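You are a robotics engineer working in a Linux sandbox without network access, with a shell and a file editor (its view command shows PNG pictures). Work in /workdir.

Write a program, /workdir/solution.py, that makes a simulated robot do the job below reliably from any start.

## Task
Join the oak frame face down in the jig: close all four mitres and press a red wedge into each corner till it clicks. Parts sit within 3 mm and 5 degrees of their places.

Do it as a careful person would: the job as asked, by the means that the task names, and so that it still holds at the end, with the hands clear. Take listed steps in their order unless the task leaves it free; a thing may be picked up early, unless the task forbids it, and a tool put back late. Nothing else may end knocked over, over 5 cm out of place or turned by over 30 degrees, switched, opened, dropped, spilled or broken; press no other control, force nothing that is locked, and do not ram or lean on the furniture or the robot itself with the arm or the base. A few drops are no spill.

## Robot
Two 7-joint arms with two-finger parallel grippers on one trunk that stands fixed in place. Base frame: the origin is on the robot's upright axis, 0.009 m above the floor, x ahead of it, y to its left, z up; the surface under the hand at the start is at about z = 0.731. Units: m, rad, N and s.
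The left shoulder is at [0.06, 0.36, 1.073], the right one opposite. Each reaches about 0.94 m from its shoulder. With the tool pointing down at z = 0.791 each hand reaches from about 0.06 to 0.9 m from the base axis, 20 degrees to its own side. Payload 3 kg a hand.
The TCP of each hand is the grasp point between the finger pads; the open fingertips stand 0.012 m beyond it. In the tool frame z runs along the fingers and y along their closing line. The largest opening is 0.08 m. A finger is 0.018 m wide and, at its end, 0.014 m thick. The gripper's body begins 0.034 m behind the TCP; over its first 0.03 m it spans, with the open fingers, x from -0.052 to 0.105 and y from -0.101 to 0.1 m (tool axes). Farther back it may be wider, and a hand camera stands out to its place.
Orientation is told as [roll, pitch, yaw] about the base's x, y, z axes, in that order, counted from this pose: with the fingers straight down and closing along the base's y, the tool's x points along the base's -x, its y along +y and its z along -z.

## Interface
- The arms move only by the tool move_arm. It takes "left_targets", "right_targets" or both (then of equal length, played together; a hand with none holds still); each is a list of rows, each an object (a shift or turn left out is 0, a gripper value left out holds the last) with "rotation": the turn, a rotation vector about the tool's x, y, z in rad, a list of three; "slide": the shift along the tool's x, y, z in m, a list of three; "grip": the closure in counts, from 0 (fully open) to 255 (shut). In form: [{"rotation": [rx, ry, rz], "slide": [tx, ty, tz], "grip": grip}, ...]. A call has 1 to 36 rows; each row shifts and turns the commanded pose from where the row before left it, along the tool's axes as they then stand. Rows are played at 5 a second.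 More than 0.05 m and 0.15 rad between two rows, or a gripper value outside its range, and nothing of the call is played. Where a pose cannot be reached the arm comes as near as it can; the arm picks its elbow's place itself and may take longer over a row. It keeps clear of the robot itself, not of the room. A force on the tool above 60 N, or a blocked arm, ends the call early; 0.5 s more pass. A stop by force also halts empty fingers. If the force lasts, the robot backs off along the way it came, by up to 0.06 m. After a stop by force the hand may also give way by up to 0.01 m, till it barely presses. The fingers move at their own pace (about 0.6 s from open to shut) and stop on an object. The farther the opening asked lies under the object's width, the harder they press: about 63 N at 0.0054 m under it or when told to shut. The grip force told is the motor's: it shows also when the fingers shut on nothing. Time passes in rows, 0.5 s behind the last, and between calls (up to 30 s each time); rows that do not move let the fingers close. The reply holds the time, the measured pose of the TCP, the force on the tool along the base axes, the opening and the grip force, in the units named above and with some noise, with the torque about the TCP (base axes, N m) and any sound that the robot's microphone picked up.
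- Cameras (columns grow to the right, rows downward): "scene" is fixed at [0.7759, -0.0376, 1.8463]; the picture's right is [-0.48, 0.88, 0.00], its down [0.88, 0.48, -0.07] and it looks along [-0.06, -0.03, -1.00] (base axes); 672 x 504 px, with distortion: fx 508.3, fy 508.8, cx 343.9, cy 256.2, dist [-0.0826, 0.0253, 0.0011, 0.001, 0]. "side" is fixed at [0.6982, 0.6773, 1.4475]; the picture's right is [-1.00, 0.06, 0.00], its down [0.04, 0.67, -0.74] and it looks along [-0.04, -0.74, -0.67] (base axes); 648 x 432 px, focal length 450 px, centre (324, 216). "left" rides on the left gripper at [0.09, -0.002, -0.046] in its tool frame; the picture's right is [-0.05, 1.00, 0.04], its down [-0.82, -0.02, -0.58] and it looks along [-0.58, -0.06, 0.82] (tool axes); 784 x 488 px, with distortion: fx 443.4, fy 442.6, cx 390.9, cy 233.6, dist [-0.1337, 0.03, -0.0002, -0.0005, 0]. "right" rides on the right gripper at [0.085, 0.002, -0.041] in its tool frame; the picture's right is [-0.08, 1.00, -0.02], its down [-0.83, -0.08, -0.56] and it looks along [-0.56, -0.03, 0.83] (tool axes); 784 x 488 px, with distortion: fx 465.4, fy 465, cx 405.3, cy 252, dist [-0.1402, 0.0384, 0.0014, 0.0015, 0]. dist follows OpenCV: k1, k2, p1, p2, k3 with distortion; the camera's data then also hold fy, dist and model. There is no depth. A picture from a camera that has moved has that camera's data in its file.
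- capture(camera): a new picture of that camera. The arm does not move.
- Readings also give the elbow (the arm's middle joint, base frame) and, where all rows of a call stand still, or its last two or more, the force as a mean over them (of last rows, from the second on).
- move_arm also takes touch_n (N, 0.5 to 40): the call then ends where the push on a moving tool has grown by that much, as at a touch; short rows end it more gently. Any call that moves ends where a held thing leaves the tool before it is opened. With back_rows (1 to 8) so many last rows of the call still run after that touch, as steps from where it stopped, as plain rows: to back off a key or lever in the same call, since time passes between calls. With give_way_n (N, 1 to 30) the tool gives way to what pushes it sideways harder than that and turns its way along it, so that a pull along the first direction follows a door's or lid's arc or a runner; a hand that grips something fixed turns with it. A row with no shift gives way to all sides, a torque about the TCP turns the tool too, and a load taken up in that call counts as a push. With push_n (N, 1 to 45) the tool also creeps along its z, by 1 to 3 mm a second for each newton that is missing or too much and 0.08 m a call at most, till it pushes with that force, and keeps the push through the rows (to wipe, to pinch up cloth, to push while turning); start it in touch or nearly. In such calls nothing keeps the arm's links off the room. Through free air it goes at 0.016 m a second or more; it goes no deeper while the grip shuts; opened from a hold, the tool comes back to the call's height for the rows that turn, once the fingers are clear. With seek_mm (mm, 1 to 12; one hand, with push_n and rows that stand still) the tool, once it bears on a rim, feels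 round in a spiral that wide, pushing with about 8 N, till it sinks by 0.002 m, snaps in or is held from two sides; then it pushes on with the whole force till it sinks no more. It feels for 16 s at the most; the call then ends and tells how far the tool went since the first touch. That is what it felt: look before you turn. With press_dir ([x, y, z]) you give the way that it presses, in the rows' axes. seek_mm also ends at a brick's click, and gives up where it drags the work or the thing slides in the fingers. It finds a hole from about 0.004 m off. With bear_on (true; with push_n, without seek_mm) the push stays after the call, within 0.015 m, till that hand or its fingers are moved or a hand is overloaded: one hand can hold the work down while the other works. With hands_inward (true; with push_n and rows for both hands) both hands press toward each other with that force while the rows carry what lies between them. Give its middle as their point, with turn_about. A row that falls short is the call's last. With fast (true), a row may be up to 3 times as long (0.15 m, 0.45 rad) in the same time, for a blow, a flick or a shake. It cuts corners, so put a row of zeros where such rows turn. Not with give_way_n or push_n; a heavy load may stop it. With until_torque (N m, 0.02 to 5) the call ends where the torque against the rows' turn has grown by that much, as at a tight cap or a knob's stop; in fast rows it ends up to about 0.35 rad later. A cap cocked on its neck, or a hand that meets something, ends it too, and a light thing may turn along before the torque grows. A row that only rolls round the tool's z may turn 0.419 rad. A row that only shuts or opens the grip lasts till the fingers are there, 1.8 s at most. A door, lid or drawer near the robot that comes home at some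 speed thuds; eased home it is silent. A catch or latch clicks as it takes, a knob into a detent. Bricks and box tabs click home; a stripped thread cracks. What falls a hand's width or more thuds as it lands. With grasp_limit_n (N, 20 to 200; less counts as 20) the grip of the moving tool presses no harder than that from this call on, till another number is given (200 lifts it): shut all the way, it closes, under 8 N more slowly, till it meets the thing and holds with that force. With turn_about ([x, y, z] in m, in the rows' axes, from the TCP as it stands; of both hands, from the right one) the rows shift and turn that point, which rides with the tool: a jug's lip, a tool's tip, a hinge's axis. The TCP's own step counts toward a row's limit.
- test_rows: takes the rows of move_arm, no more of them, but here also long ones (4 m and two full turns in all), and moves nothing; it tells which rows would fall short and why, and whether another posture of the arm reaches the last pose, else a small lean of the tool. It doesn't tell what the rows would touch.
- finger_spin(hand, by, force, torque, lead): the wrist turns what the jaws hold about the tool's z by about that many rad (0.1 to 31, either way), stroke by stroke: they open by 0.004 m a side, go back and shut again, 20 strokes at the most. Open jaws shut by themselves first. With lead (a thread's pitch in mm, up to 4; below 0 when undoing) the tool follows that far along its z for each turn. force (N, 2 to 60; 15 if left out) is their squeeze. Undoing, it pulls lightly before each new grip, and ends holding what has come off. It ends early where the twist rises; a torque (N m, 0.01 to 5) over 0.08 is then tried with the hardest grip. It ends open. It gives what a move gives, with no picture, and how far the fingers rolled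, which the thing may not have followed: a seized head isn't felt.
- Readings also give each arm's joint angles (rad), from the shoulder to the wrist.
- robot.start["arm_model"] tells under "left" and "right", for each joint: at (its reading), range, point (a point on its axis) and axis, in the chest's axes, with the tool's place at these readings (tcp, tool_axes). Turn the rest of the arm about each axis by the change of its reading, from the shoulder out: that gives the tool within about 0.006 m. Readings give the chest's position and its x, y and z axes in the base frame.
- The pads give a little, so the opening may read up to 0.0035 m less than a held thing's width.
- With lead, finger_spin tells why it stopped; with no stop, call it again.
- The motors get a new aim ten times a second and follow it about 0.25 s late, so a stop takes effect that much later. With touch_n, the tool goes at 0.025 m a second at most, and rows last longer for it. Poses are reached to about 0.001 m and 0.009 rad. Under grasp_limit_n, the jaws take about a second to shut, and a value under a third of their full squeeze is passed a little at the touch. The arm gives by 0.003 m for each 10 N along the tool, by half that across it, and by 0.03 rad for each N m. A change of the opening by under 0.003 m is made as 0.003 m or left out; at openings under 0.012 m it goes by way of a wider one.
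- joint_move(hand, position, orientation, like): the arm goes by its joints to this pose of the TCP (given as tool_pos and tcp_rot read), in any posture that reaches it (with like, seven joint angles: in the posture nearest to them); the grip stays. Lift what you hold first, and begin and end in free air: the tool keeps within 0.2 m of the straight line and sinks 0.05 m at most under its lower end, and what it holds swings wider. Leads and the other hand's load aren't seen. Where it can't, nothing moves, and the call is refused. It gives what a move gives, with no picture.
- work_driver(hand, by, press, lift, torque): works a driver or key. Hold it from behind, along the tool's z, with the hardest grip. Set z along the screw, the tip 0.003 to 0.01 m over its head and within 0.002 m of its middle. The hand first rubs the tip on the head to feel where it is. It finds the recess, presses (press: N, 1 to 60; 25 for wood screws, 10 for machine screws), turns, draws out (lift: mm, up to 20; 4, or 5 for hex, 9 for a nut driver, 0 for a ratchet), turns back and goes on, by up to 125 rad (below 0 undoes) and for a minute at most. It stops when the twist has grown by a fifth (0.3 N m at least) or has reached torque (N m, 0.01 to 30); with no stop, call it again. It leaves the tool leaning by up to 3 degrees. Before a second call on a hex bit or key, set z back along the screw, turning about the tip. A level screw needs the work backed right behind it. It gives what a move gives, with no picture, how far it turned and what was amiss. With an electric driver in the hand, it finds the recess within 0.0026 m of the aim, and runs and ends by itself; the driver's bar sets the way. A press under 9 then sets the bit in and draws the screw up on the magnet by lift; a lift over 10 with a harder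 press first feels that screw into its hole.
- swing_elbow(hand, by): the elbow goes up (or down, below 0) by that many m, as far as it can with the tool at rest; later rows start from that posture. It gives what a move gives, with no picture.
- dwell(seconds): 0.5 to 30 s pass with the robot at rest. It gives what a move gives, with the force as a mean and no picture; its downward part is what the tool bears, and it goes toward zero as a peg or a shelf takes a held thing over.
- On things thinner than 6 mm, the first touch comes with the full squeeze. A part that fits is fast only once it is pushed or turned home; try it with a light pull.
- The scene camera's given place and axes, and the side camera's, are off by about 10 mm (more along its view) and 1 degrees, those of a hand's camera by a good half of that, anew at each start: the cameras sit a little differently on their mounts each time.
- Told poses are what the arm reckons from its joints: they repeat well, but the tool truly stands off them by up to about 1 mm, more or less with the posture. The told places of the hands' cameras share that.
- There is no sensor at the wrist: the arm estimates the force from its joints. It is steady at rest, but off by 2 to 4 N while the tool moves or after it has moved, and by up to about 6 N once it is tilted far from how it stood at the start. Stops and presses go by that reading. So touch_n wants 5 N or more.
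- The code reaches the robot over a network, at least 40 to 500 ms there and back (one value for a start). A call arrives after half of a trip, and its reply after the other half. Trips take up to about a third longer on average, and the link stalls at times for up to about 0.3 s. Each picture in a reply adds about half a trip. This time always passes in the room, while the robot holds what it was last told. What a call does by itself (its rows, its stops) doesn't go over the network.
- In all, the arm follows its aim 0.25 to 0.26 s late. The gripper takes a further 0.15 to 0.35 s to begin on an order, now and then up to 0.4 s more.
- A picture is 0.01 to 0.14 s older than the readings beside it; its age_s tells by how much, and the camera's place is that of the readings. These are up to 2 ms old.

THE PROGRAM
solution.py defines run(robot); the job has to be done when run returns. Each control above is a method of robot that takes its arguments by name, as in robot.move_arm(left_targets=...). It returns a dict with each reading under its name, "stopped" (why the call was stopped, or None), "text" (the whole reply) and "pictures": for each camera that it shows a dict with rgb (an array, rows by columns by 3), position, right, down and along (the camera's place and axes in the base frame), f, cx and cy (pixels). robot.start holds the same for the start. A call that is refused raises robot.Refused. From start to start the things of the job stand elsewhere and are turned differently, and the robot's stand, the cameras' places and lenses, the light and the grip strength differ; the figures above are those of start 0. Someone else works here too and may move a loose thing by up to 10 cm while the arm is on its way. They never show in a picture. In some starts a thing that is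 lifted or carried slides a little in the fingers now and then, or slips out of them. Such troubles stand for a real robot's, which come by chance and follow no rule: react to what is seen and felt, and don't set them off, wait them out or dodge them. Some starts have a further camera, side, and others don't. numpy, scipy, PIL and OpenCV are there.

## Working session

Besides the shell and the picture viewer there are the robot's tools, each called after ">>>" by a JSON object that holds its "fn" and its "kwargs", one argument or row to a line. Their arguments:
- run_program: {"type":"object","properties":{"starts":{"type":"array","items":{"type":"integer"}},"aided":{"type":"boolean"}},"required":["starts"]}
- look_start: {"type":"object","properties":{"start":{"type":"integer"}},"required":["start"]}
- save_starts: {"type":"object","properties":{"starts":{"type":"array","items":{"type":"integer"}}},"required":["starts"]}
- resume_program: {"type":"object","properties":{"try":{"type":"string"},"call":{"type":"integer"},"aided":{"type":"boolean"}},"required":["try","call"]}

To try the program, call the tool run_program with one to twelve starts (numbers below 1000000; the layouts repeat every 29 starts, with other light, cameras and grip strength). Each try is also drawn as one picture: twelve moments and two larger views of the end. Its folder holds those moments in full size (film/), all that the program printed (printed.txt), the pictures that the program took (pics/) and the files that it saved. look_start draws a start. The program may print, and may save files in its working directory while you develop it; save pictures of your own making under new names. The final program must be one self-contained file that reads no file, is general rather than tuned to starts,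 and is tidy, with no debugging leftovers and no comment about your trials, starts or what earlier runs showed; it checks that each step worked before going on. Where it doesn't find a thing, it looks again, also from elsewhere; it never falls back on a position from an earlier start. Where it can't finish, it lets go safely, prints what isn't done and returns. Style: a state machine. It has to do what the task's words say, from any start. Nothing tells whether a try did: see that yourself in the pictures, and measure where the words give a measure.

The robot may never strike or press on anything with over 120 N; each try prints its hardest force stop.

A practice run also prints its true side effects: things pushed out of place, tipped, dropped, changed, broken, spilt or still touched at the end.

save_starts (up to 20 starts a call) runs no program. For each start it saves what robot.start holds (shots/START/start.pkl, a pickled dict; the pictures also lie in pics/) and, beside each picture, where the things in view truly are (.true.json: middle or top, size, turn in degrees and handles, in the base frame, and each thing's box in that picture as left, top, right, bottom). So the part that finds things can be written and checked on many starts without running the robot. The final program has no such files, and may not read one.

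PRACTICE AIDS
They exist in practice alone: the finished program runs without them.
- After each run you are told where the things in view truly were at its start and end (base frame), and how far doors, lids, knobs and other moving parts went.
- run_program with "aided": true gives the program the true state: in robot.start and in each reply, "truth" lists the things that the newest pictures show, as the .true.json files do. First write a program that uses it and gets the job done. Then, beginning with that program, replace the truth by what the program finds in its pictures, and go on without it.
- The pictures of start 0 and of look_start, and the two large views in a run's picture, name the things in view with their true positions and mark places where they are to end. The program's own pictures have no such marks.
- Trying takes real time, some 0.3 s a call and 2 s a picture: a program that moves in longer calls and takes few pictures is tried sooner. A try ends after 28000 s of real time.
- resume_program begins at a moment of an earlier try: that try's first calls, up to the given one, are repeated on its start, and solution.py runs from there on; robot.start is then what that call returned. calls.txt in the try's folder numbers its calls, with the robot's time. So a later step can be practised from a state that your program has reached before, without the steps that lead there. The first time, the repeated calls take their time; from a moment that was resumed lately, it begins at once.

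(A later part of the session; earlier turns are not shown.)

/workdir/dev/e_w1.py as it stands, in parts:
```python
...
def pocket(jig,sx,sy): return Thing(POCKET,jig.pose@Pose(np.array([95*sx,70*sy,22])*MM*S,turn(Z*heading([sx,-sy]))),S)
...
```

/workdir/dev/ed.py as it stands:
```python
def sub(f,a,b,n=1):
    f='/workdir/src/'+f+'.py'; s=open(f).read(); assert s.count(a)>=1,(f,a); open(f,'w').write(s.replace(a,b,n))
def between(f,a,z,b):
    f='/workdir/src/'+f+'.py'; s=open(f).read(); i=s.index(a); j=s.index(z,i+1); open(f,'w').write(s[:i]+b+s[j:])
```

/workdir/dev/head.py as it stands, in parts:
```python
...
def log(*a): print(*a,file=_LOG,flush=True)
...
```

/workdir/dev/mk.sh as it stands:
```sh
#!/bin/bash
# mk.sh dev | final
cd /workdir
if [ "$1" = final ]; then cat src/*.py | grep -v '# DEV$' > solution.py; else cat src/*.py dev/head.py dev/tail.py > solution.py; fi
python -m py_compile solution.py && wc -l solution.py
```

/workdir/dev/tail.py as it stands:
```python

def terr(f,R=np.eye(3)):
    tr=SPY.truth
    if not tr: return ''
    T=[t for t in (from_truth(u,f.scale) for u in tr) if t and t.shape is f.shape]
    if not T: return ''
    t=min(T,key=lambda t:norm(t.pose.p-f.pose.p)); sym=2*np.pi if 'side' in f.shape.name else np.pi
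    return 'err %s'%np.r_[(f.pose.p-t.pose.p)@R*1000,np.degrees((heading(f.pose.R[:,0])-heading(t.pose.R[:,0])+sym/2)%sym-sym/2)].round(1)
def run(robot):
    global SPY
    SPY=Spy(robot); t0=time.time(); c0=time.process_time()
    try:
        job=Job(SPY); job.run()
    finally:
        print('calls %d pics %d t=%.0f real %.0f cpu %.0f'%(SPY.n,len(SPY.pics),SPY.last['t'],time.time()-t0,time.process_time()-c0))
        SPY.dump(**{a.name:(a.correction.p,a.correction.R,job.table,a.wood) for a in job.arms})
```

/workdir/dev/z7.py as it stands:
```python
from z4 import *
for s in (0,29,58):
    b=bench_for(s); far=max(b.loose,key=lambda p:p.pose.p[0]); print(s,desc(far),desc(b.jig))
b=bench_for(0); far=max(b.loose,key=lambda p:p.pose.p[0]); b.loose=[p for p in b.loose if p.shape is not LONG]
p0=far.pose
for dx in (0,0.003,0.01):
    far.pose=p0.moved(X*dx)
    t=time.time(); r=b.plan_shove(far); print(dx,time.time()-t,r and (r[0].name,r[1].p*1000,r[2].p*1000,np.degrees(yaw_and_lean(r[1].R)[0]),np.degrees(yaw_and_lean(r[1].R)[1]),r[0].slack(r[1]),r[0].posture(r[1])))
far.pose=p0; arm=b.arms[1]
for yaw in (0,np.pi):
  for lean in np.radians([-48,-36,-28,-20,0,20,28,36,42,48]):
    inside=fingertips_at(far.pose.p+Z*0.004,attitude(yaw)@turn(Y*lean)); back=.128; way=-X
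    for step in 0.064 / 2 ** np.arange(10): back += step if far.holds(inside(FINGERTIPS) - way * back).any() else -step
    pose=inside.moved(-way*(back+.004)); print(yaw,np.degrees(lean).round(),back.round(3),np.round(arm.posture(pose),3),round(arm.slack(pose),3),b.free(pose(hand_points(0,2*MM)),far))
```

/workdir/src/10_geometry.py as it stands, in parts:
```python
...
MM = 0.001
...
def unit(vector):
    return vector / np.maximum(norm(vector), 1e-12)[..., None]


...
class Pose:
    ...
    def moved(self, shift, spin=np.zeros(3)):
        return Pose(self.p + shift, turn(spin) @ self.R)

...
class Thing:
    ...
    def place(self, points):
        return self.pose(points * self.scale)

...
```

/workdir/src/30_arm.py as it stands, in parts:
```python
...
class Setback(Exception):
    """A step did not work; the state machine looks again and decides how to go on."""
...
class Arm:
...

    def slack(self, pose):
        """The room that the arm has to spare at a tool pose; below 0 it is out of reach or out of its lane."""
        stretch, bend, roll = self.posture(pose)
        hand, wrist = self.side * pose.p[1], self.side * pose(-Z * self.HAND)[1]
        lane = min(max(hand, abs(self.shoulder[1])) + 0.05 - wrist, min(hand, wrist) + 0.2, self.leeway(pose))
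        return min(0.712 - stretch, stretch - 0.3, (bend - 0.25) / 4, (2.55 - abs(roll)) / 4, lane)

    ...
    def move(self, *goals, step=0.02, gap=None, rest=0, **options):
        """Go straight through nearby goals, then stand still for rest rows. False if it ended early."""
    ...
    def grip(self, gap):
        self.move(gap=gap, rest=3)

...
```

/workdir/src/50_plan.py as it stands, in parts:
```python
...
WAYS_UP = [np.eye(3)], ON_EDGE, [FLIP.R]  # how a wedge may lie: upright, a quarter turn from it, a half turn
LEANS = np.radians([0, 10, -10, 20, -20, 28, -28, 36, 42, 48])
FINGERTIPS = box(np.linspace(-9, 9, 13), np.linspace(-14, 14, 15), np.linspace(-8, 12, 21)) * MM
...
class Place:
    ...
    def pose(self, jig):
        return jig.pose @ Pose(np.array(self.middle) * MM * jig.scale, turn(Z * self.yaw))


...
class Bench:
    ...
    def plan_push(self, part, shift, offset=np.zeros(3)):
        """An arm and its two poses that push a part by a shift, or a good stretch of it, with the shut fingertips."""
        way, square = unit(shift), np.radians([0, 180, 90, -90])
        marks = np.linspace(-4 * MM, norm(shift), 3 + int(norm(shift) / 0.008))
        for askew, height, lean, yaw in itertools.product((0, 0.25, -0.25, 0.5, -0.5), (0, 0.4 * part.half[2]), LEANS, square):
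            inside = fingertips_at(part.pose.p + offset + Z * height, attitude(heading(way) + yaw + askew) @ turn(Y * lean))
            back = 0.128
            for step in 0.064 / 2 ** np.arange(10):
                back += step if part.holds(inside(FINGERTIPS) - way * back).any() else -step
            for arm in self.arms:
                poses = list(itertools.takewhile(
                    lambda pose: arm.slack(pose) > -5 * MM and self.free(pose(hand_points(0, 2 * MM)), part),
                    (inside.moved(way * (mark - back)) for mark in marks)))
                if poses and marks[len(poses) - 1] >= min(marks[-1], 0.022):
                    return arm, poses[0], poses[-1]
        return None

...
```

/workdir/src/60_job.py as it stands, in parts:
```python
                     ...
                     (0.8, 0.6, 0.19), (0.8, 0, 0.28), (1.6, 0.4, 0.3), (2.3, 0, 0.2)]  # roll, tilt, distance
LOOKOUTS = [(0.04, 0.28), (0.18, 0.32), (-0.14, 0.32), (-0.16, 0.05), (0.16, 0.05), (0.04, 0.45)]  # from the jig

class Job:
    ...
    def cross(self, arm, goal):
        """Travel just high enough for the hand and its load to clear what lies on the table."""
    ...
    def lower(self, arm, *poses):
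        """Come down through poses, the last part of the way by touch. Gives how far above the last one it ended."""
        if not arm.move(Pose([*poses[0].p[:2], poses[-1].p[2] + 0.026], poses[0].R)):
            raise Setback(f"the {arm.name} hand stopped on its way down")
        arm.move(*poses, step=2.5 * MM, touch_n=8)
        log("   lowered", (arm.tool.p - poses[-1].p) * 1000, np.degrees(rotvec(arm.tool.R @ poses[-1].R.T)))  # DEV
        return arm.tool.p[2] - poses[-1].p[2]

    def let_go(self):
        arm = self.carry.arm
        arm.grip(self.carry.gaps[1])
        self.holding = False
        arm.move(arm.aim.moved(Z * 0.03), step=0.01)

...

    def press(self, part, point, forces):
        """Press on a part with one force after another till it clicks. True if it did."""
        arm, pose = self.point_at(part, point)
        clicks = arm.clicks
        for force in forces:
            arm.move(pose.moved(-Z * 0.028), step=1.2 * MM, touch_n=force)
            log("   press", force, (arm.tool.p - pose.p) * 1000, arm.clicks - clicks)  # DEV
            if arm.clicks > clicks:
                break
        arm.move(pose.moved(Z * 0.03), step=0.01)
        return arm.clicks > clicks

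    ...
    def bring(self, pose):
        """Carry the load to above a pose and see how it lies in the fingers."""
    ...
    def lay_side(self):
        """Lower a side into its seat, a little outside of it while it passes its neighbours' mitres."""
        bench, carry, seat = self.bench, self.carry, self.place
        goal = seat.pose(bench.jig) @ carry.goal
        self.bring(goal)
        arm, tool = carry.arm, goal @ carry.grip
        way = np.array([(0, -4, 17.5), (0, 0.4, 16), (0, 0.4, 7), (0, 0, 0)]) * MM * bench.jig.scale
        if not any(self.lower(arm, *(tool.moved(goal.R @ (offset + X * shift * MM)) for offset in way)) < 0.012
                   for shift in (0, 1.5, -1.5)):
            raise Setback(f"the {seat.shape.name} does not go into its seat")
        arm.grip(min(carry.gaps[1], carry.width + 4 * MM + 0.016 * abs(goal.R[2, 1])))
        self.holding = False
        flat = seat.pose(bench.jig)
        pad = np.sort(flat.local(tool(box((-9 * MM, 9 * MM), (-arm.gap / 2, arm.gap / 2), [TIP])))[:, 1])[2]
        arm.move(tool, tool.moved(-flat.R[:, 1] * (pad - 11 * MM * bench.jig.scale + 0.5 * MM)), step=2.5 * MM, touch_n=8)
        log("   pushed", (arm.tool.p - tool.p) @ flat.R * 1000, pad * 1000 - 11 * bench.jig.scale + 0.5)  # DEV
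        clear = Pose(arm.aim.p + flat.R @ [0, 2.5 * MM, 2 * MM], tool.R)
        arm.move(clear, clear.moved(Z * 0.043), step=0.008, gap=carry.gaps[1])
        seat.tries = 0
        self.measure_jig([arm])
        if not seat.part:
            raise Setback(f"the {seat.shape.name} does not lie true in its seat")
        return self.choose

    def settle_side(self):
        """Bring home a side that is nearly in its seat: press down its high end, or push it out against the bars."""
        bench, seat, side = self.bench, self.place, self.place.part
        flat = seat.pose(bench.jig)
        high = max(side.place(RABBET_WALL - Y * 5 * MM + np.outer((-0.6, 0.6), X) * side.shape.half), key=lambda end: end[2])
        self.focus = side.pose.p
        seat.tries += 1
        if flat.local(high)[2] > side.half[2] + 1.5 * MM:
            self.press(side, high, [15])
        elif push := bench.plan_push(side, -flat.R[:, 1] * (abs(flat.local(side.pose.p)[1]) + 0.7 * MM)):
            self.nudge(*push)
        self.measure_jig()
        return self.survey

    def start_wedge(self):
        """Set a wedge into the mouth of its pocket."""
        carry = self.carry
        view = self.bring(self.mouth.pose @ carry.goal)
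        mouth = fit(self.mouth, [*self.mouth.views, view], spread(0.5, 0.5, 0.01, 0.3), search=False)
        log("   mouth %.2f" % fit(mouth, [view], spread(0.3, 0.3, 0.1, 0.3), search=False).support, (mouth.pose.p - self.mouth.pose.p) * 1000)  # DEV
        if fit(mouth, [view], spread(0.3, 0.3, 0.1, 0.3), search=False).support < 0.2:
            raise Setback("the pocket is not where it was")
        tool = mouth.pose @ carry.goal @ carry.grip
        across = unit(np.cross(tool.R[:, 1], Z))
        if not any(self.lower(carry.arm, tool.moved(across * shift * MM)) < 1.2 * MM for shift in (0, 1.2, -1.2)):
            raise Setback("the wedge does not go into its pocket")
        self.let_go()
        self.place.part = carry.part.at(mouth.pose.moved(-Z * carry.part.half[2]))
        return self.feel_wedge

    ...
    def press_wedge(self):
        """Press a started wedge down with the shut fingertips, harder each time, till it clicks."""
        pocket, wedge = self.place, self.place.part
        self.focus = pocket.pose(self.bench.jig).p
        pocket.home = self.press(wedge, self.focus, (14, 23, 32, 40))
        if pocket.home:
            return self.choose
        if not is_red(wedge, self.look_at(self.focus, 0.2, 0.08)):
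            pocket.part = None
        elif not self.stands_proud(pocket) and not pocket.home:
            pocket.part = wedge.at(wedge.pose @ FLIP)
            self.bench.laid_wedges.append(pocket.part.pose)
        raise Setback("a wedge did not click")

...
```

```bash
cd /workdir && sed -n 668,708p runs/018_start6/log.txt | cut -c1-210; echo; sed -n 376,388p runs/018_start6/log.txt | cut -c1-210; grep -h -B1 'press [0-9]' runs/018_start12/log.txt | cut -c1-200 | head -30
```

```text
== survey
== choose
== sight_place
  #496 t=648.3 join r 0  p [400.  -77.5 850.9] r [ -0.11  26.3  134.82] F [0.0, -0.1, -0.9] E [ 155. -267. 1372.] gap 22.7 0N  
  #497 t=650.2 join r 0  p [ 432.7 -181.1  859.2] r [  0.17  28.71 112.41] F [0.2, 0.9, 0.6] E [ 155. -296. 1379.] gap 22.7 0N  
  #498 t=651.8 move r 1  p [ 432.9 -181.9  859.3] r [  0.11  28.71 112.41] F [0.18, 0.83, 0.64] E [ 155. -296. 1379.] gap 22.7 0N  
  #499 capture right -> pic 98
  #500 t=653.1 join r 0  p [ 511.8 -194.7  857.9] r [  0.29  28.59 112.41] F [0.4, 0.5, 0.5] E [ 199. -292. 1360.] gap 22.7 0N  
  #501 t=653.9 move r 1  p [ 511.7 -195.   857.9] r [  0.11  28.71 112.41] F [0.59, 0.89, 0.9] E [ 199. -292. 1360.] gap 22.7 0N  
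  #502 capture right -> pic 99
   pocket pocket p=[ 0.63  0.28 -0.22] rpy=[-0.   -0.    0.08] s=0.9913 sup=0.77
== pick
   plan right wedge p=[374.24  -1.75 747.9 ] rpy=[  0.     0.   179.01] s=0.9913 sup=0.72 grip [ 0.   -2.08 11.82] [10. -0.  0.] [29.83 29.83] wedge p=[-0.   -0.    2.84] rpy=[  0.   0. 180.] s=0.9913 sup=0.72
  #503 t=656.1 join r 0  p [443.9 -97.8 839.1] r [ -2.12  19.19 100.38] F [-0.3, 0.0, 0.5] E [ 186. -262. 1358.] gap 22.7 0N  
  #504 t=657.4 join r 0  p [374.5   0.2 820.6] r [-0.17 10.08 88.92] F [-0.5, -0.1, 0.7] E [ 176. -225. 1347.] gap 22.7 0N  
  #505 t=658.8 move r 3  p [374.6  -0.2 820.6] r [-0.17 10.03 88.92] F [-0.52, 0.0, 0.86] E [ 176. -226. 1347.] gap 29.7 0N  
  #506 t=659.5 move r 1  p [374.6  -0.2 820.6] r [-0.17 10.03 88.92] F [-0.52, 0.01, 0.84] E [ 176. -226. 1347.] gap 29.7 0N  
  #507 capture right -> pic 100
   hover 0.73 wedge p=[374.33  -1.71 748.03] rpy=[  0.02   0.   179.03] s=0.9750 sup=0.75 
  #508 t=660.7 move r 2  p [374.6  -0.2 786.2] r [-0.17 10.03 88.92] F [-0.8, 0.3, 0.9] E [ 192. -208. 1330.] gap 29.7 0N  
  #509 t=663.5 move r 11 {'touch_n': 8} p [374.8  -0.3 760. ] r [-0.17 10.03 88.92] F [0.4, -0.1, 1.0] E [ 204. -194. 1315.] gap 29.7 0N  
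   lowered [ 0.43 -0.67  0.15] [-0.01 -0.17 -0.08]
  #510 t=665.1 move r 3  p [374.9  -0.3 760. ] r [-0.17 10.03 88.92] F [0.38, -0.1, 1.12] E [ 204. -194. 1315.] gap 18.9 27N  
== start_wedge
  #511 t=667.2 move r 4  p [374.6   0.3 822.6] r [-0.17 10.03 89.04] F [0.0, -1.0, -0.6] E [ 177. -228. 1348.] gap 18.9 27N  
  #512 t=668.5 join r 0  p [ 436.7 -110.1  830. ] r [ 0.11  8.88 60.1 ] F [0.6, -0.5, 0.0] E [ 190. -273. 1360.] gap 18.9 27N  
  #513 t=669.7 join r 0  p [ 499.5 -220.8  836.7] r [-0.11 10.08 31.  ] F [0.1, 0.0, 0.4] E [ 211. -311. 1358.] gap 18.9 27N  
  #514 t=670.5 move r 1  p [ 499.2 -220.3  836.4] r [ 0.11 10.2  30.94] F [0.14, -0.16, 0.28] E [ 212. -311. 1358.] gap 18.9 27N  
  #515 capture right -> pic 101
   heldw err [-1.1 -0.5  1.4 89.9]
   mouth 0.73 [ 0.15 -0.18  0.6 ]
  #516 t=671.5 move r 1  p [ 499.  -220.   818.6] r [ 0.11 10.08 30.94] F [-0.4, -0.2, 2.1] E [ 224. -307. 1350.] gap 18.9 27N  
  #517 t=674.5 move r 11 {'touch_n': 8} p [ 499.9 -219.9  795.7] r [ 0.   10.03 30.83] F [-0.7, -1.9, 8.2] E [ 240. -302. 1339.] gap 18.9 27N  
   lowered [1.16 0.55 3.1 ] [-0.03 -0.1   0.01]
  #518 t=675.5 move r 2  p [ 499.6 -220.1  818.7] r [ 0.11 10.2  30.88] F [0.0, -0.4, 0.8] E [ 224. -307. 1350.] gap 18.9 27N  
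  #519 t=678.9 move r 11 {'touch_n': 8} p [ 500.7 -219.5  796. ] r [ 0.11 10.2  30.88] F [-0.8, -1.0, 1.6] E [ 241. -302. 1339.] gap 18.9 27N stopped in row 11 (right hand): TOUCH 
   lowered [0.93 0.33 3.4 ] [-0.02  0.11  0.04]
  #520 t=679.9 move r 2  p [ 496.4 -221.8  817.9] r [ 0.17 10.2  30.88] F [-0.4, -0.2, 1.2] E [ 223. -308. 1351.] gap 18.9 27N  
  #521 t=683.0 move r 11 {'touch_n': 8} p [ 497.8 -221.5  795.7] r [ 0.11 10.2  30.88] F [-0.6, -0.6, 1.4] E [ 239. -303. 1340.] gap 18.9 27N stopped in row 11 (right hand): TOUCH 
   lowered [ 0.09 -0.44  3.1 ] [-0.02  0.11  0.04]
!! the wedge does not go into its pocket

  #287 t=367.6 move r 1  p [555.1  25.7 857.9] r [ 0.   11.23 44.98] F [0.43, -0.26, 0.87] E [ 254. -206. 1286.] gap 39.2 0N  
  #288 capture right -> pic 61
  #289 t=369.2 join r 0  p [547.9  57.  824.1] r [-0.11 -0.11 29.39] F [-0.6, 0.0, 0.6] E [ 251. -197. 1282.] gap 39.2 0N  
  #290 t=370.8 move r 3  p [547.9  57.1 824.1] r [-0.11 -0.11 29.39] F [-0.7, 0.15, 0.69] E [ 251. -197. 1282.] gap 30.1 0N  
  #291 t=371.6 move r 1  p [547.9  57.1 824.1] r [-0.11 -0.11 29.39] F [-0.7, 0.15, 0.68] E [ 251. -197. 1282.] gap 30.1 0N  
  #292 capture right -> pic 62
   hover 0.76 wedge p=[548.54  56.99 757.59] rpy=[ -0.01  -0.01 119.6 ] s=0.9718 sup=0.62 err [ 0.5 -0.  -1.4 -0.4]
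  #293 t=372.8 move r 2  p [548.8  57.2 794.8] r [-0.11 -0.11 29.39] F [1.3, -0.1, 0.7] E [ 261. -189. 1266.] gap 30.1 0N  
  #294 t=375.8 move r 12 {'touch_n': 8} p [548.9  57.3 768.5] r [-0.11 -0.11 29.39] F [-0.1, -0.6, 1.7] E [ 269. -183. 1251.] gap 30.1 0N  
   lowered [0.36 0.31 0.21] [-0.06 -0.16 -0.21]
  #295 t=377.4 move r 3  p [549.   57.3 768.5] r [-0.11 -0.11 29.39] F [-0.07, -0.62, 1.62] E [ 269. -183. 1251.] gap 0.0 20N  
  #296 t=379.0 move r 3  p [548.9  57.3 768.5] r [-0.11 -0.11 29.39] F [-0.08, -0.64, 1.6] E [ 269. -183. 1251.] gap 29.9 0N  
!! the fingers missed the wedge
  #615 t=830.6 move r 36 {'touch_n': 14} p [585.9  71.6 791.4] r [ 0.    0.   44.69] F [0.3, 3.4, 1.6] E [ 280. -184. 1238.] gap 0.0 47N stopped in row 23 (right hand): TOUCH 
   press 14 [ 0.24 -0.18  1.89] 0
  #616 t=833.3 move r 25 {'touch_n': 23} p [586.   71.8 791.4] r [ 0.    0.   44.69] F [1.5, 3.4, 0.7] E [ 280. -184. 1238.] gap 0.0 46N stopped in row 10 (right hand): TOUCH 
   press 23 [0.34 0.02 1.89] 0
  #617 t=836.7 move r 25 {'touch_n': 32} p [586.1  72.  791.4] r [ 0.    0.   44.69] F [0.0, 2.0, 4.4] E [ 280. -184. 1238.] gap 0.0 47N stopped in row 14 (right hand): TOUCH 
   press 32 [0.44 0.22 1.89] 0
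  #618 t=840.9 move r 25 {'touch_n': 40} p [586.4  72.1 790.1] r [ 0.    0.   44.69] F [0.7, 5.0, 2.9] E [ 281. -184. 1237.] gap 0.0 47N stopped in row 18 (right hand): TOUCH {'heard': 'snap'}
   press 40 [0.74 0.32 0.59] 1
--
  #622 t=850.9 move r 36 {'touch_n': 14} p [722.3  69.  791.3] r [-0.06 -0.06 44.69] F [-0.6, 3.4, 1.2] E [ 333. -185. 1111.] gap 0.0 47N stopped in row 24 (right hand): TOUCH 
   press 14 [0.23 0.58 2.04] 0
  #623 t=853.6 move r 26 {'touch_n': 23} p [722.3  69.  791.3] r [-0.06 -0.06 44.69] F [0.7, 3.1, 1.9] E [ 333. -185. 1111.] gap 0.0 47N stopped in row 11 (right hand): TOUCH 
   press 23 [0.23 0.58 2.04] 0
  #624 t=857.4 move r 26 {'touch_n': 32} p [722.4  69.  790.2] r [-0.06 -0.06 44.69] F [0.5, 4.1, 6.2] E [ 334. -185. 1109.] gap 0.0 47N stopped in row 16 (right hand): TOUCH {'heard': 'snap'}
   press 32 [0.33 0.58 0.94] 1
--
  #629 t=868.7 move r 36 {'touch_n': 14} p [ 581.4 -113.   791.4] r [-0.11 -0.11 44.63] F [-0.2, 1.3, 1.3] E [ 275. -263. 1299.] gap 0.0 47N stopped in row 24 (right hand): TOUCH 
   press 14 [0.31 0.36 1.36] 0
  #630 t=871.3 move r 25 {'touch_n': 23} p [ 581.4 -112.9  791.3] r [-0.11 -0.06 44.69] F [0.9, 1.2, 3.0] E [ 275. -263. 1299.] gap 0.0 47N stopped in row 10 (right hand): TOUCH 
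   press 23 [0.31 0.46 1.26] 0
  #631 t=874.6 move r 25 {'touch_n': 32} p [ 581.7 -112.6  791.3] r [-0.11 -0.11 44.63] F [0.1, 1.2, 6.1] E [ 276. -263. 1298.] gap 0.0 46N stopped in row 14 (right hand): TOUCH 
   press 32 [0.61 0.76 1.26] 0
  #632 t=878.8 move r 25 {'touch_n': 40} p [ 582.5 -113.1  789.8] r [ 0.11  0.   45.09] F [0.5, 3.4, 6.2] E [ 277. -264. 1297.] gap 0.0 46N stopped in row 18 (right hand): TOUCH {'heard': 'snap'}
   press 40 [ 1.41  0.26 -0.24] 1
--
  #636 t=888.4 move r 36 {'touch_n': 14} p [ 718.5 -116.1  791.3] r [ 0.11  0.11 44.58] F [-0.8, 0.6, 2.1] E [ 335. -264. 1221.] gap 0.0 47N stopped in row 24 (right hand): TOUCH 
   press 14 [0.99 0.62 1.51] 0
  #637 t=891.5 move r 25 {'touch_n': 23} p [ 718.5 -116.   791.3] r [-0.11 -0.17 44.69] F [0.7, 3.1, 2.8] E [ 335. -264. 1222.] gap 0.0 47N stopped in row 12 (right hand): TOUCH 
   press 23 [0.99 0.72 1.51] 0
  #638 t=895.5 move r 25 {'touch_n': 32} p [ 720.  -116.2  791.1] r [-0.23 -0.17 44.69] F [-0.1, 1.2, 4.9] E [ 335. -264. 1221.] gap 0.0 48N stopped in row 17 (right hand): TOUCH 
```

```bash
cd /workdir && for r in runs/01[458]_*; do awk -v r=$r '/^== /{s=$2} s=="start_wedge" && /heldw/{h=$0} s=="start_wedge" && /lowered/{print r, h, $0}' $r/log.txt; done | sed -E 's/ +/ /g; s/\] \[[^]]*\]$/]/' | cut -c6-110 | head -70
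```

```text
014_start17 lowered [ 0.15 0.34 -0.2 ]
014_start17 lowered [0.08 0.06 0. ]
014_start17 lowered [-0.11 0.1 -0.14]
014_start17 lowered [ 0.05 -0.03 -0.28]
014_start21 lowered [ 0.05 -0.46 -0.91]
014_start21 lowered [-0.18 -0.3 -0.22]
014_start21 lowered [-0.11 -0.45 -0.13]
014_start21 lowered [-0.34 -0.32 -0.37]
014_start4 lowered [ 0.3 -0.04 -0.7 ]
014_start4 lowered [ 0.08 0.04 -0.84]
014_start4 lowered [ 0.08 0.04 -0.22]
014_start4 lowered [-0.06 -0.02 -0.39]
014_start5 lowered [ 0.1 0.3 -0.91]
014_start5 lowered [-0.34 -0.18 -0.51]
014_start5 lowered [ 0.06 -0.16 -0.22]
014_start5 lowered [-0.33 0.13 -0.54]
015_start0 heldw err [ 0.2 -0.1 -0.4 -0.3] lowered [-0.38 0.41 0.52]
015_start0 heldw err [ 0.3 0.8 -0.4 0.6] lowered [ 0.06 -0.25 -0.53]
015_start0 heldw err [ 0.4 0.2 -0.9 0.3] lowered [-0.04 -0.16 -0.56]
015_start0 heldw err [-0.2 0.1 -0.2 0.3] lowered [ 0.09 -0.35 -0.96]
015_start2 heldw err [ 0. -0.1 0.5 -0.4] lowered [-0.21 -0.26 0.39]
015_start2 heldw err [ 0.6 -0.5 -0.2 0.5] lowered [ 0.03 0.35 -0.06]
015_start2 heldw err [-0.4 0.8 0.9 -0.6] lowered [ 0.4 0.13 -0.27]
015_start2 heldw err [ 1.1 0.3 -0.2 0.2] lowered [-0.18 0.39 -0.35]
015_start24 heldw err [-1. -0.5 2. 0.6] lowered [-0.36 0.45 0.63]
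015_start24 heldw err [-0.8 -0.1 -2.7 -0.3] lowered [-0.06 -0.05 0.49]
015_start24 heldw err [-0.6 0.4 0.5 0.8] lowered [ 0.23 -0.42 -0.4 ]
015_start24 heldw err [-0.5 0.2 -0.1 0.1] lowered [0.06 0.61 0.13]
015_start28 heldw err [-0.6 -0.2 0.2 -0. ] lowered [-0.02 -0.4 -0.7 ]
015_start28 heldw err [-0.1 -0.1 -0.5 0.2] lowered [ 0.15 -0.67 0.33]
015_start28 heldw err [-0.8 -0.3 -0.5 0.5] lowered [-0.21 -0.14 -0.83]
015_start28 heldw err [-0.2 0.7 -0.1 -0.1] lowered [0.86 0.88 3.31]
015_start28 heldw err [-0.2 0.7 -0.1 -0.1] lowered [-0.71 -0.24 -0.99]
015_start6 heldw err [-1.2 0.3 0.8 -0.7] lowered [-0.41 -0.33 -0.28]
015_start6 heldw err [ 0.4 -0.6 0.6 -0.3] lowered [0.13 0.08 1.12]
015_start6 heldw err [-0.5 -0.1 1.1 0.5] lowered [ 0.32 -0.08 -0.41]
015_start6 heldw err [-1. -0.8 1.5 89.6] lowered [ 0.29 -0.12 -0.26]
015_start8 heldw err [ 0.2 0.2 0.3 -0.1] lowered [-0.18 0.37 0.33]
015_start8 heldw err [-0.6 -0.2 0.7 0.6] lowered [-0.03 0.03 0.16]
015_start8 heldw err [-0.2 -0.3 -0.7 -0.3] lowered [-0.26 0.12 0.4 ]
015_start8 heldw err [0.3 0.2 0.4 0.8] lowered [-0.05 -0.31 -0.9 ]
018_start0 heldw err [-0.5 0.3 0.1 0.3] lowered [0.29 0.24 1.11]
018_start0 heldw err [ 1.1 -0.2 -1. 0.1] lowered [-0.31 -0.21 -0.24]
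018_start0 heldw err [ 0.4 -0.3 0.2 0.2] lowered [ 0.04 -0.05 -0.34]
018_start0 heldw err [-0.7 -0.3 -0. -0.7] lowered [ 0.04 0.11 -0.33]
018_start12 heldw err [ 0.5 -0.9 0.2 0.1] lowered [-0.18 -0.17 -0.26]
018_start12 heldw err [ 0.4 0.5 -0.1 -0.4] lowered [-0.07 -0.1 -0.36]
018_start12 heldw err [ 0.8 -0.4 0.5 -0.3] lowered [-0.28 -0.43 -0.62]
018_start12 heldw err [ 0.6 -0.4 0.4 0.4] lowered [ 0.03 -0.44 0.02]
018_start13 heldw err [ 0. -0.1 0.2 0.6] lowered [-0.07 0.21 0.81]
018_start13 heldw err [-0.5 -0.1 0. 0.3] lowered [-0.17 0.04 0.37]
018_start13 heldw err [0.5 0.1 0.3 0.4] lowered [ 0.41 -0.03 -0.1 ]
018_start13 heldw err [ 0.2 0.4 -0.7 0.2] lowered [-0.29 -0.43 -0.55]
018_start6 heldw err [ 0.5 0. -0. 0.4] lowered [ 0.07 -0.33 -0.62]
018_start6 heldw err [ 0. -0.7 0.5 -0.5] lowered [ 0.38 0.05 -0.56]
018_start6 heldw err [-0. -0.2 1.2 -0.5] lowered [-0.19 -0.13 -0.52]
018_start6 heldw err [-1.1 -0.5 1.4 89.9] lowered [1.16 0.55 3.1 ]
018_start6 heldw err [-1.1 -0.5 1.4 89.9] lowered [0.93 0.33 3.4 ]
018_start6 heldw err [-1.1 -0.5 1.4 89.9] lowered [ 0.09 -0.44 3.1 ]
018_start6 heldw err [ 0.4 -0.8 0.5 89.8] lowered [-0.21 0.18 0.53]
018_start6 heldw err [0.5 0.2 0.8 0.3] lowered [-0.26 -0.32 -0.38]
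```

```bash
cd /workdir && sed -n 515,519p runs/018_start6/calls.txt | cut -c1-160; cat > solution.py <<'E'
import numpy as np
def show(d): print(d['t'],np.array(d['right_tool_pos'])*1000,np.degrees(d['right_tcp_rot']).round(1),d['right_contact_force'],d['right_finger_gap'],d.get('stopped'),{k:v for k,v in d.items() if not k.startswith(('left','right_t','right_f','right_j','right_e','right_c','chest')) and k not in('pictures','truth','text','arm_model','t','stopped')})
def run(robot):
    show(robot.start)
    d=robot.move_arm(right_targets=[{}]*3,push_n=8,seek_mm=3,press_dir=[-0.174,0,0.985]); show(d); print(d['text'][:600])
    robot.capture(camera='right')
    d=robot.move_arm(right_targets=[{}]*3); show(d)
    d=robot.move_arm(right_targets=[{'grip':160},{},{}]); show(d)
    d=robot.move_arm(right_targets=[{'slide':[0,0,-.01]}]*3); show(d)
    robot.capture(camera='right')
E
```

```text
515 670.6 s capture
516 671.5 s move_arm
517 674.5 s move_arm
518 675.5 s move_arm
519 678.9 s move_arm
```

>>> {"fn": "resume_program", "kwargs": {
  "try": "018_start6",
  "call": 517,
  "aided": true
}}

```text
start 6: the program ran to its end; ended at 687 s after 6 calls; force stops 0; side effects: none; picture: runs/019_start6/film.png
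truly, at the start (base frame, m): frame jig middle [0.587, -0.147, 0.756], turned 76.0 degrees; long oak side middle [0.738, 0.17, 0.764], turned 158.0 degrees; short oak side middle [0.647, 0.067, 0.764], turned 175.0 degrees; long oak side middle [0.586, -0.345, 0.764], turned -6.0 degrees; short oak side middle [0.708, 0.121, 0.764], turned -13.0 degrees; red corner wedge middle [0.692, -0.005, 0.759], turned -132.0 degrees; red corner wedge middle [0.62, 0.205, 0.759], turned -31.0 degrees; red corner wedge middle [0.548, 0.057, 0.759], turned 75.0 degrees; red corner wedge middle [0.54, -0.554, 0.753], turned -6.0 degrees; short side board middle [0.684, 0.101, 0.748], turned 72.0 degrees; long side board middle [0.606, -0.442, 0.748], turned 88.0 degrees
truly, at the end (base frame, m): frame jig middle [0.587, -0.147, 0.756], turned 76.0 degrees; long oak side middle [0.522, -0.131, 0.768], turned -104.0 degrees; short oak side middle [0.609, -0.059, 0.768], turned 166.0 degrees; long oak side middle [0.652, -0.163, 0.768], turned 76.0 degrees; short oak side middle [0.565, -0.236, 0.768], turned -14.0 degrees; red corner wedge middle [0.542, -0.039, 0.774], turned 166.0 degrees; red corner wedge middle [0.678, -0.073, 0.774], turned 77.0 degrees; red corner wedge middle [0.632, -0.256, 0.774], turned 166.0 degrees; red corner wedge middle [0.497, -0.222, 0.772], turned -13.0 degrees; long side board middle [0.606, -0.442, 0.748], turned 88.0 degrees; short side board middle [0.684, 0.101, 0.748], turned 72.0 degrees
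674.5 [ 499.9 -219.8  795.9] [ 0.  10.  30.8] [-0.7, -1.9, 8.2] 0.0189 None {"right joints allow a turn about the tool's z of": [2.967, -4.189]}
682.9 [ 498.3 -220.9  792. ] [ 0.1  9.9 31.4] [-1.4, 0.4, 1.5] 0.0189 stopped in row 3 (right hand): it sank and bears again, or is held from two sides; the commanded pose is now the measured one {'right_mean force': [0.54, -0.9, 8.88], "right joints allow a turn about the tool's z of": [2.967, -4.189], 'the right tool went since the first touch': [-0.0015, -0.0014, -0.0039], 'stopped in row 3 (right hand)': 'it sank and bears again, or is held from two sides; the commanded pose is now the measured one'}
t: 682.9
left_tool_pos: [0.3602, 0.3604, 1.2032]
left_tcp_rot: [0.002, 0.0, -0.002]
left_contact_force: [-1.6, 1.1, -2.3]
left_mean force: [-0.53, -0.26, -1.86]
left_ft_torque: [-0.14, -0.04, -0.13]
left_finger_gap: 0.0
left_finger_force: 20.0
left_joint angles: [-0.049, -0.824, 0.033, 2.449, 0.023, 1.517, -0.03]
left_elbow: [-0.1159, 0.349, 1.3481]
right_tool_pos: [0.4983, -0.2209, 0.792]
right_tcp_rot: [0.002, 0.173, 0.548]
right_contact_force: [-1.4, 0.4, 1.5]
right_mean force: [0.54, -0.9, 8.88]
right_ft_torque: [-0.05, 0.07, 0.01]
right_finger_gap: 0.0189
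right_finger_force: 26.8
right_jo
684.2 [ 498.4 -220.7  792. ] [ 0.2  9.9 31.5] [-1.0, 0.2, 0.7] 0.0189 None {'right_mean force': [-1.02, 0.19, 0.81], "right joints allow a turn about the tool's z of": [2.967, -4.189]}
685.8 [ 498.4 -220.7  792. ] [ 0.1  9.9 31.5] [-0.7, 0.3, 0.8] 0.0299 None {'right_mean force': [-0.77, 0.35, 0.86], "right joints allow a turn about the tool's z of": [2.967, -4.189]}
687.0 [ 503.3 -218.5  821.6] [ 0.2  9.9 31.5] [0.3, -0.5, 0.3] 0.0299 None {"right joints allow a turn about the tool's z of": [2.967, -4.189]}
```

```bash
cd /workdir/dev && python - <<'E'
from ed import *
sub('50_plan','36, 42, 48])','36, 39, 42, 48])')
sub('50_plan','min(marks[-1], 0.022)','min(marks[-1], 0.012)')
between('60_job','        across = unit(np.cross(tool.R[:, 1], Z))','        self.let_go()\n        self.place.part','''        if self.lower(arm, tool) > 1.2 * MM:
            arm.move(rest=3, push_n=8, seek_mm=4, press_dir=(-tool.R[2]).tolist())
            log("   SEEK", (arm.tool.p - tool.p) * 1000)  # DEV
        if arm.tool.p[2] > tool.p[2] + 1.8 * MM:
            raise Setback("the wedge does not go into its pocket")
''')
sub('60_job','''        """Set a wedge into the mouth of its pocket."""
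        carry = self.carry
''','''        """Set a wedge into the mouth of its pocket; if it lands on the rim, feel round for the mouth."""
        carry, arm = self.carry, self.carry.arm
''')
between('60_job','        self.bring(goal)\n        arm, tool','        arm.grip(min(carry.gaps[1]','''        way = np.array([(0, -4, 17.5), (0, 0.4, 16), (0, 0.4, 7), (0, 0, 0)]) * MM * bench.jig.scale
        for shift in (0, 1, -1.5, 2):
            self.bring(goal)
            arm, tool = carry.arm, goal @ carry.grip
            if self.lower(arm, *(tool.moved(goal.R @ (offset + X * shift * MM)) for offset in way)) < 0.012:
                break
        else:
            raise Setback(f"the {seat.shape.name} does not go into its seat")
''')
sub('60_job','''    def press(self, part, point, forces):
        """Press on a part with one force after another till it clicks. True if it did."""''','''    def press(self, part, point, strokes):
        """Press on a part with one stroke after another till it clicks. True if it did."""''')
sub('60_job','''        for force in forces:
            arm.move(pose.moved(-Z * 0.028), step=1.2 * MM, touch_n=force)''','''        for force, step in strokes:
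            arm.move(pose.moved(-Z * 0.028), step=step * MM, touch_n=force)''')
sub('60_job','self.press(side, high, [15])','self.press(side, high, STROKES[:1])')
sub('60_job','(14, 23, 32, 40))','STROKES)')
sub('60_job','LOOKOUTS =','STROKES = [(14, 1.2), (23, 1.2), (32, 1.2), (40, 1.2), (40, 3)]  # N at which a press stops, mm a row: faster is harder\nLOOKOUTS =')
E
python z7.py | sed -n 4,6p; cd ..; dev/mk.sh dev
```

```text
0 4.831206798553467 ('right', array([ 941.92, -428.36,  770.16]), array([ 922.78, -417.76,  770.16]), np.float64(179.6478897565412), array([ -0.22, -36.  ,   0.  ]), np.float64(-0.00464307880841941), (np.float64(0.7166430788084194), np.float64(0.3745138309825638), np.float64(2.529146480175858)))
0.003 18.359709978103638 None
0.01 16.55875253677368 None
1643 solution.py
```

```bash
cd /workdir/dev && python - <<'E'
from ed import *
sub('30_arm','def slack(self, pose):','def slack(self, pose, least_bend=0.25):')
sub('30_arm','(bend - 0.25) / 4','(bend - least_bend) / 4')
sub('50_plan','lambda pose: arm.slack(pose) > -5 * MM','lambda pose: arm.slack(pose, 0.14) > -5 * MM')
E
sed -i 's/for dx in (0,0.003,0.01)/for dx in (0,0.001,0.003,0.006,-0.015,-0.03)/' z7.py; python z7.py | sed -n 4,9p; cd ..; dev/mk.sh dev
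```

```text
0 0.6151416301727295 ('right', array([ 945.33, -417.47,  770.15]), array([ 916.41, -417.98,  770.15]), np.float64(166.67605512172943), array([ -8.99, -37.95,   0.  ]), np.float64(-0.004949035603358243), (np.float64(0.7169490356033582), np.float64(0.3349381110222667), np.float64(1.9000257973113852)))
0.001 3.208656072616577 ('right', array([ 945.12, -404.47,  769.88]), array([ 925.19, -416.45,  769.88]), np.float64(-163.32394487827057), array([ 13.77, -45.98,   0.  ]), np.float64(-0.005180265454664282), (np.float64(0.7129729316553735), np.float64(0.22927893818134287), np.float64(-2.5577193469120996)))
0.003 12.667637348175049 ('right', array([ 944.15, -377.47,  770.16]), array([ 908.  , -378.1 ,  770.16]), np.float64(-179.0), array([  0.63, -35.99,   0.  ]), np.float64(-0.004286778118196555), (np.float64(0.7162867781181965), np.float64(0.3676214818196828), np.float64(2.447905058363844)))
0.006 12.761735916137695 ('right', array([ 947.36, -377.46,  770.15]), array([ 925.67, -377.84,  770.15]), np.float64(-179.0), array([  0.68, -38.99,   0.  ]), np.float64(-0.004552136102498716), (np.float64(0.7165521361024987), np.float64(0.3078187070210381), np.float64(2.463883404344428)))
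-0.015 0.23735904693603516 ('right', array([ 929.93, -417.62,  765.82]), array([ 893.79, -418.25,  765.82]), np.float64(-179.0), array([  0.49, -28.  ,   0.  ]), np.float64(-0.004541272057028034), (np.float64(0.716541272057028), np.float64(0.5247074123473534), np.float64(2.504267718492394)))
-0.03 0.20989632606506348 ('right', array([ 914.93, -417.62,  765.82]), array([ 893.6 , -417.99,  765.82]), np.float64(-179.0), array([  0.49, -28.  ,   0.  ]), np.float64(0.005101733578140699), (np.float64(0.7019946671772436), np.float64(0.4195902110787934), np.float64(2.529593065687437)))
1643 solution.py
```

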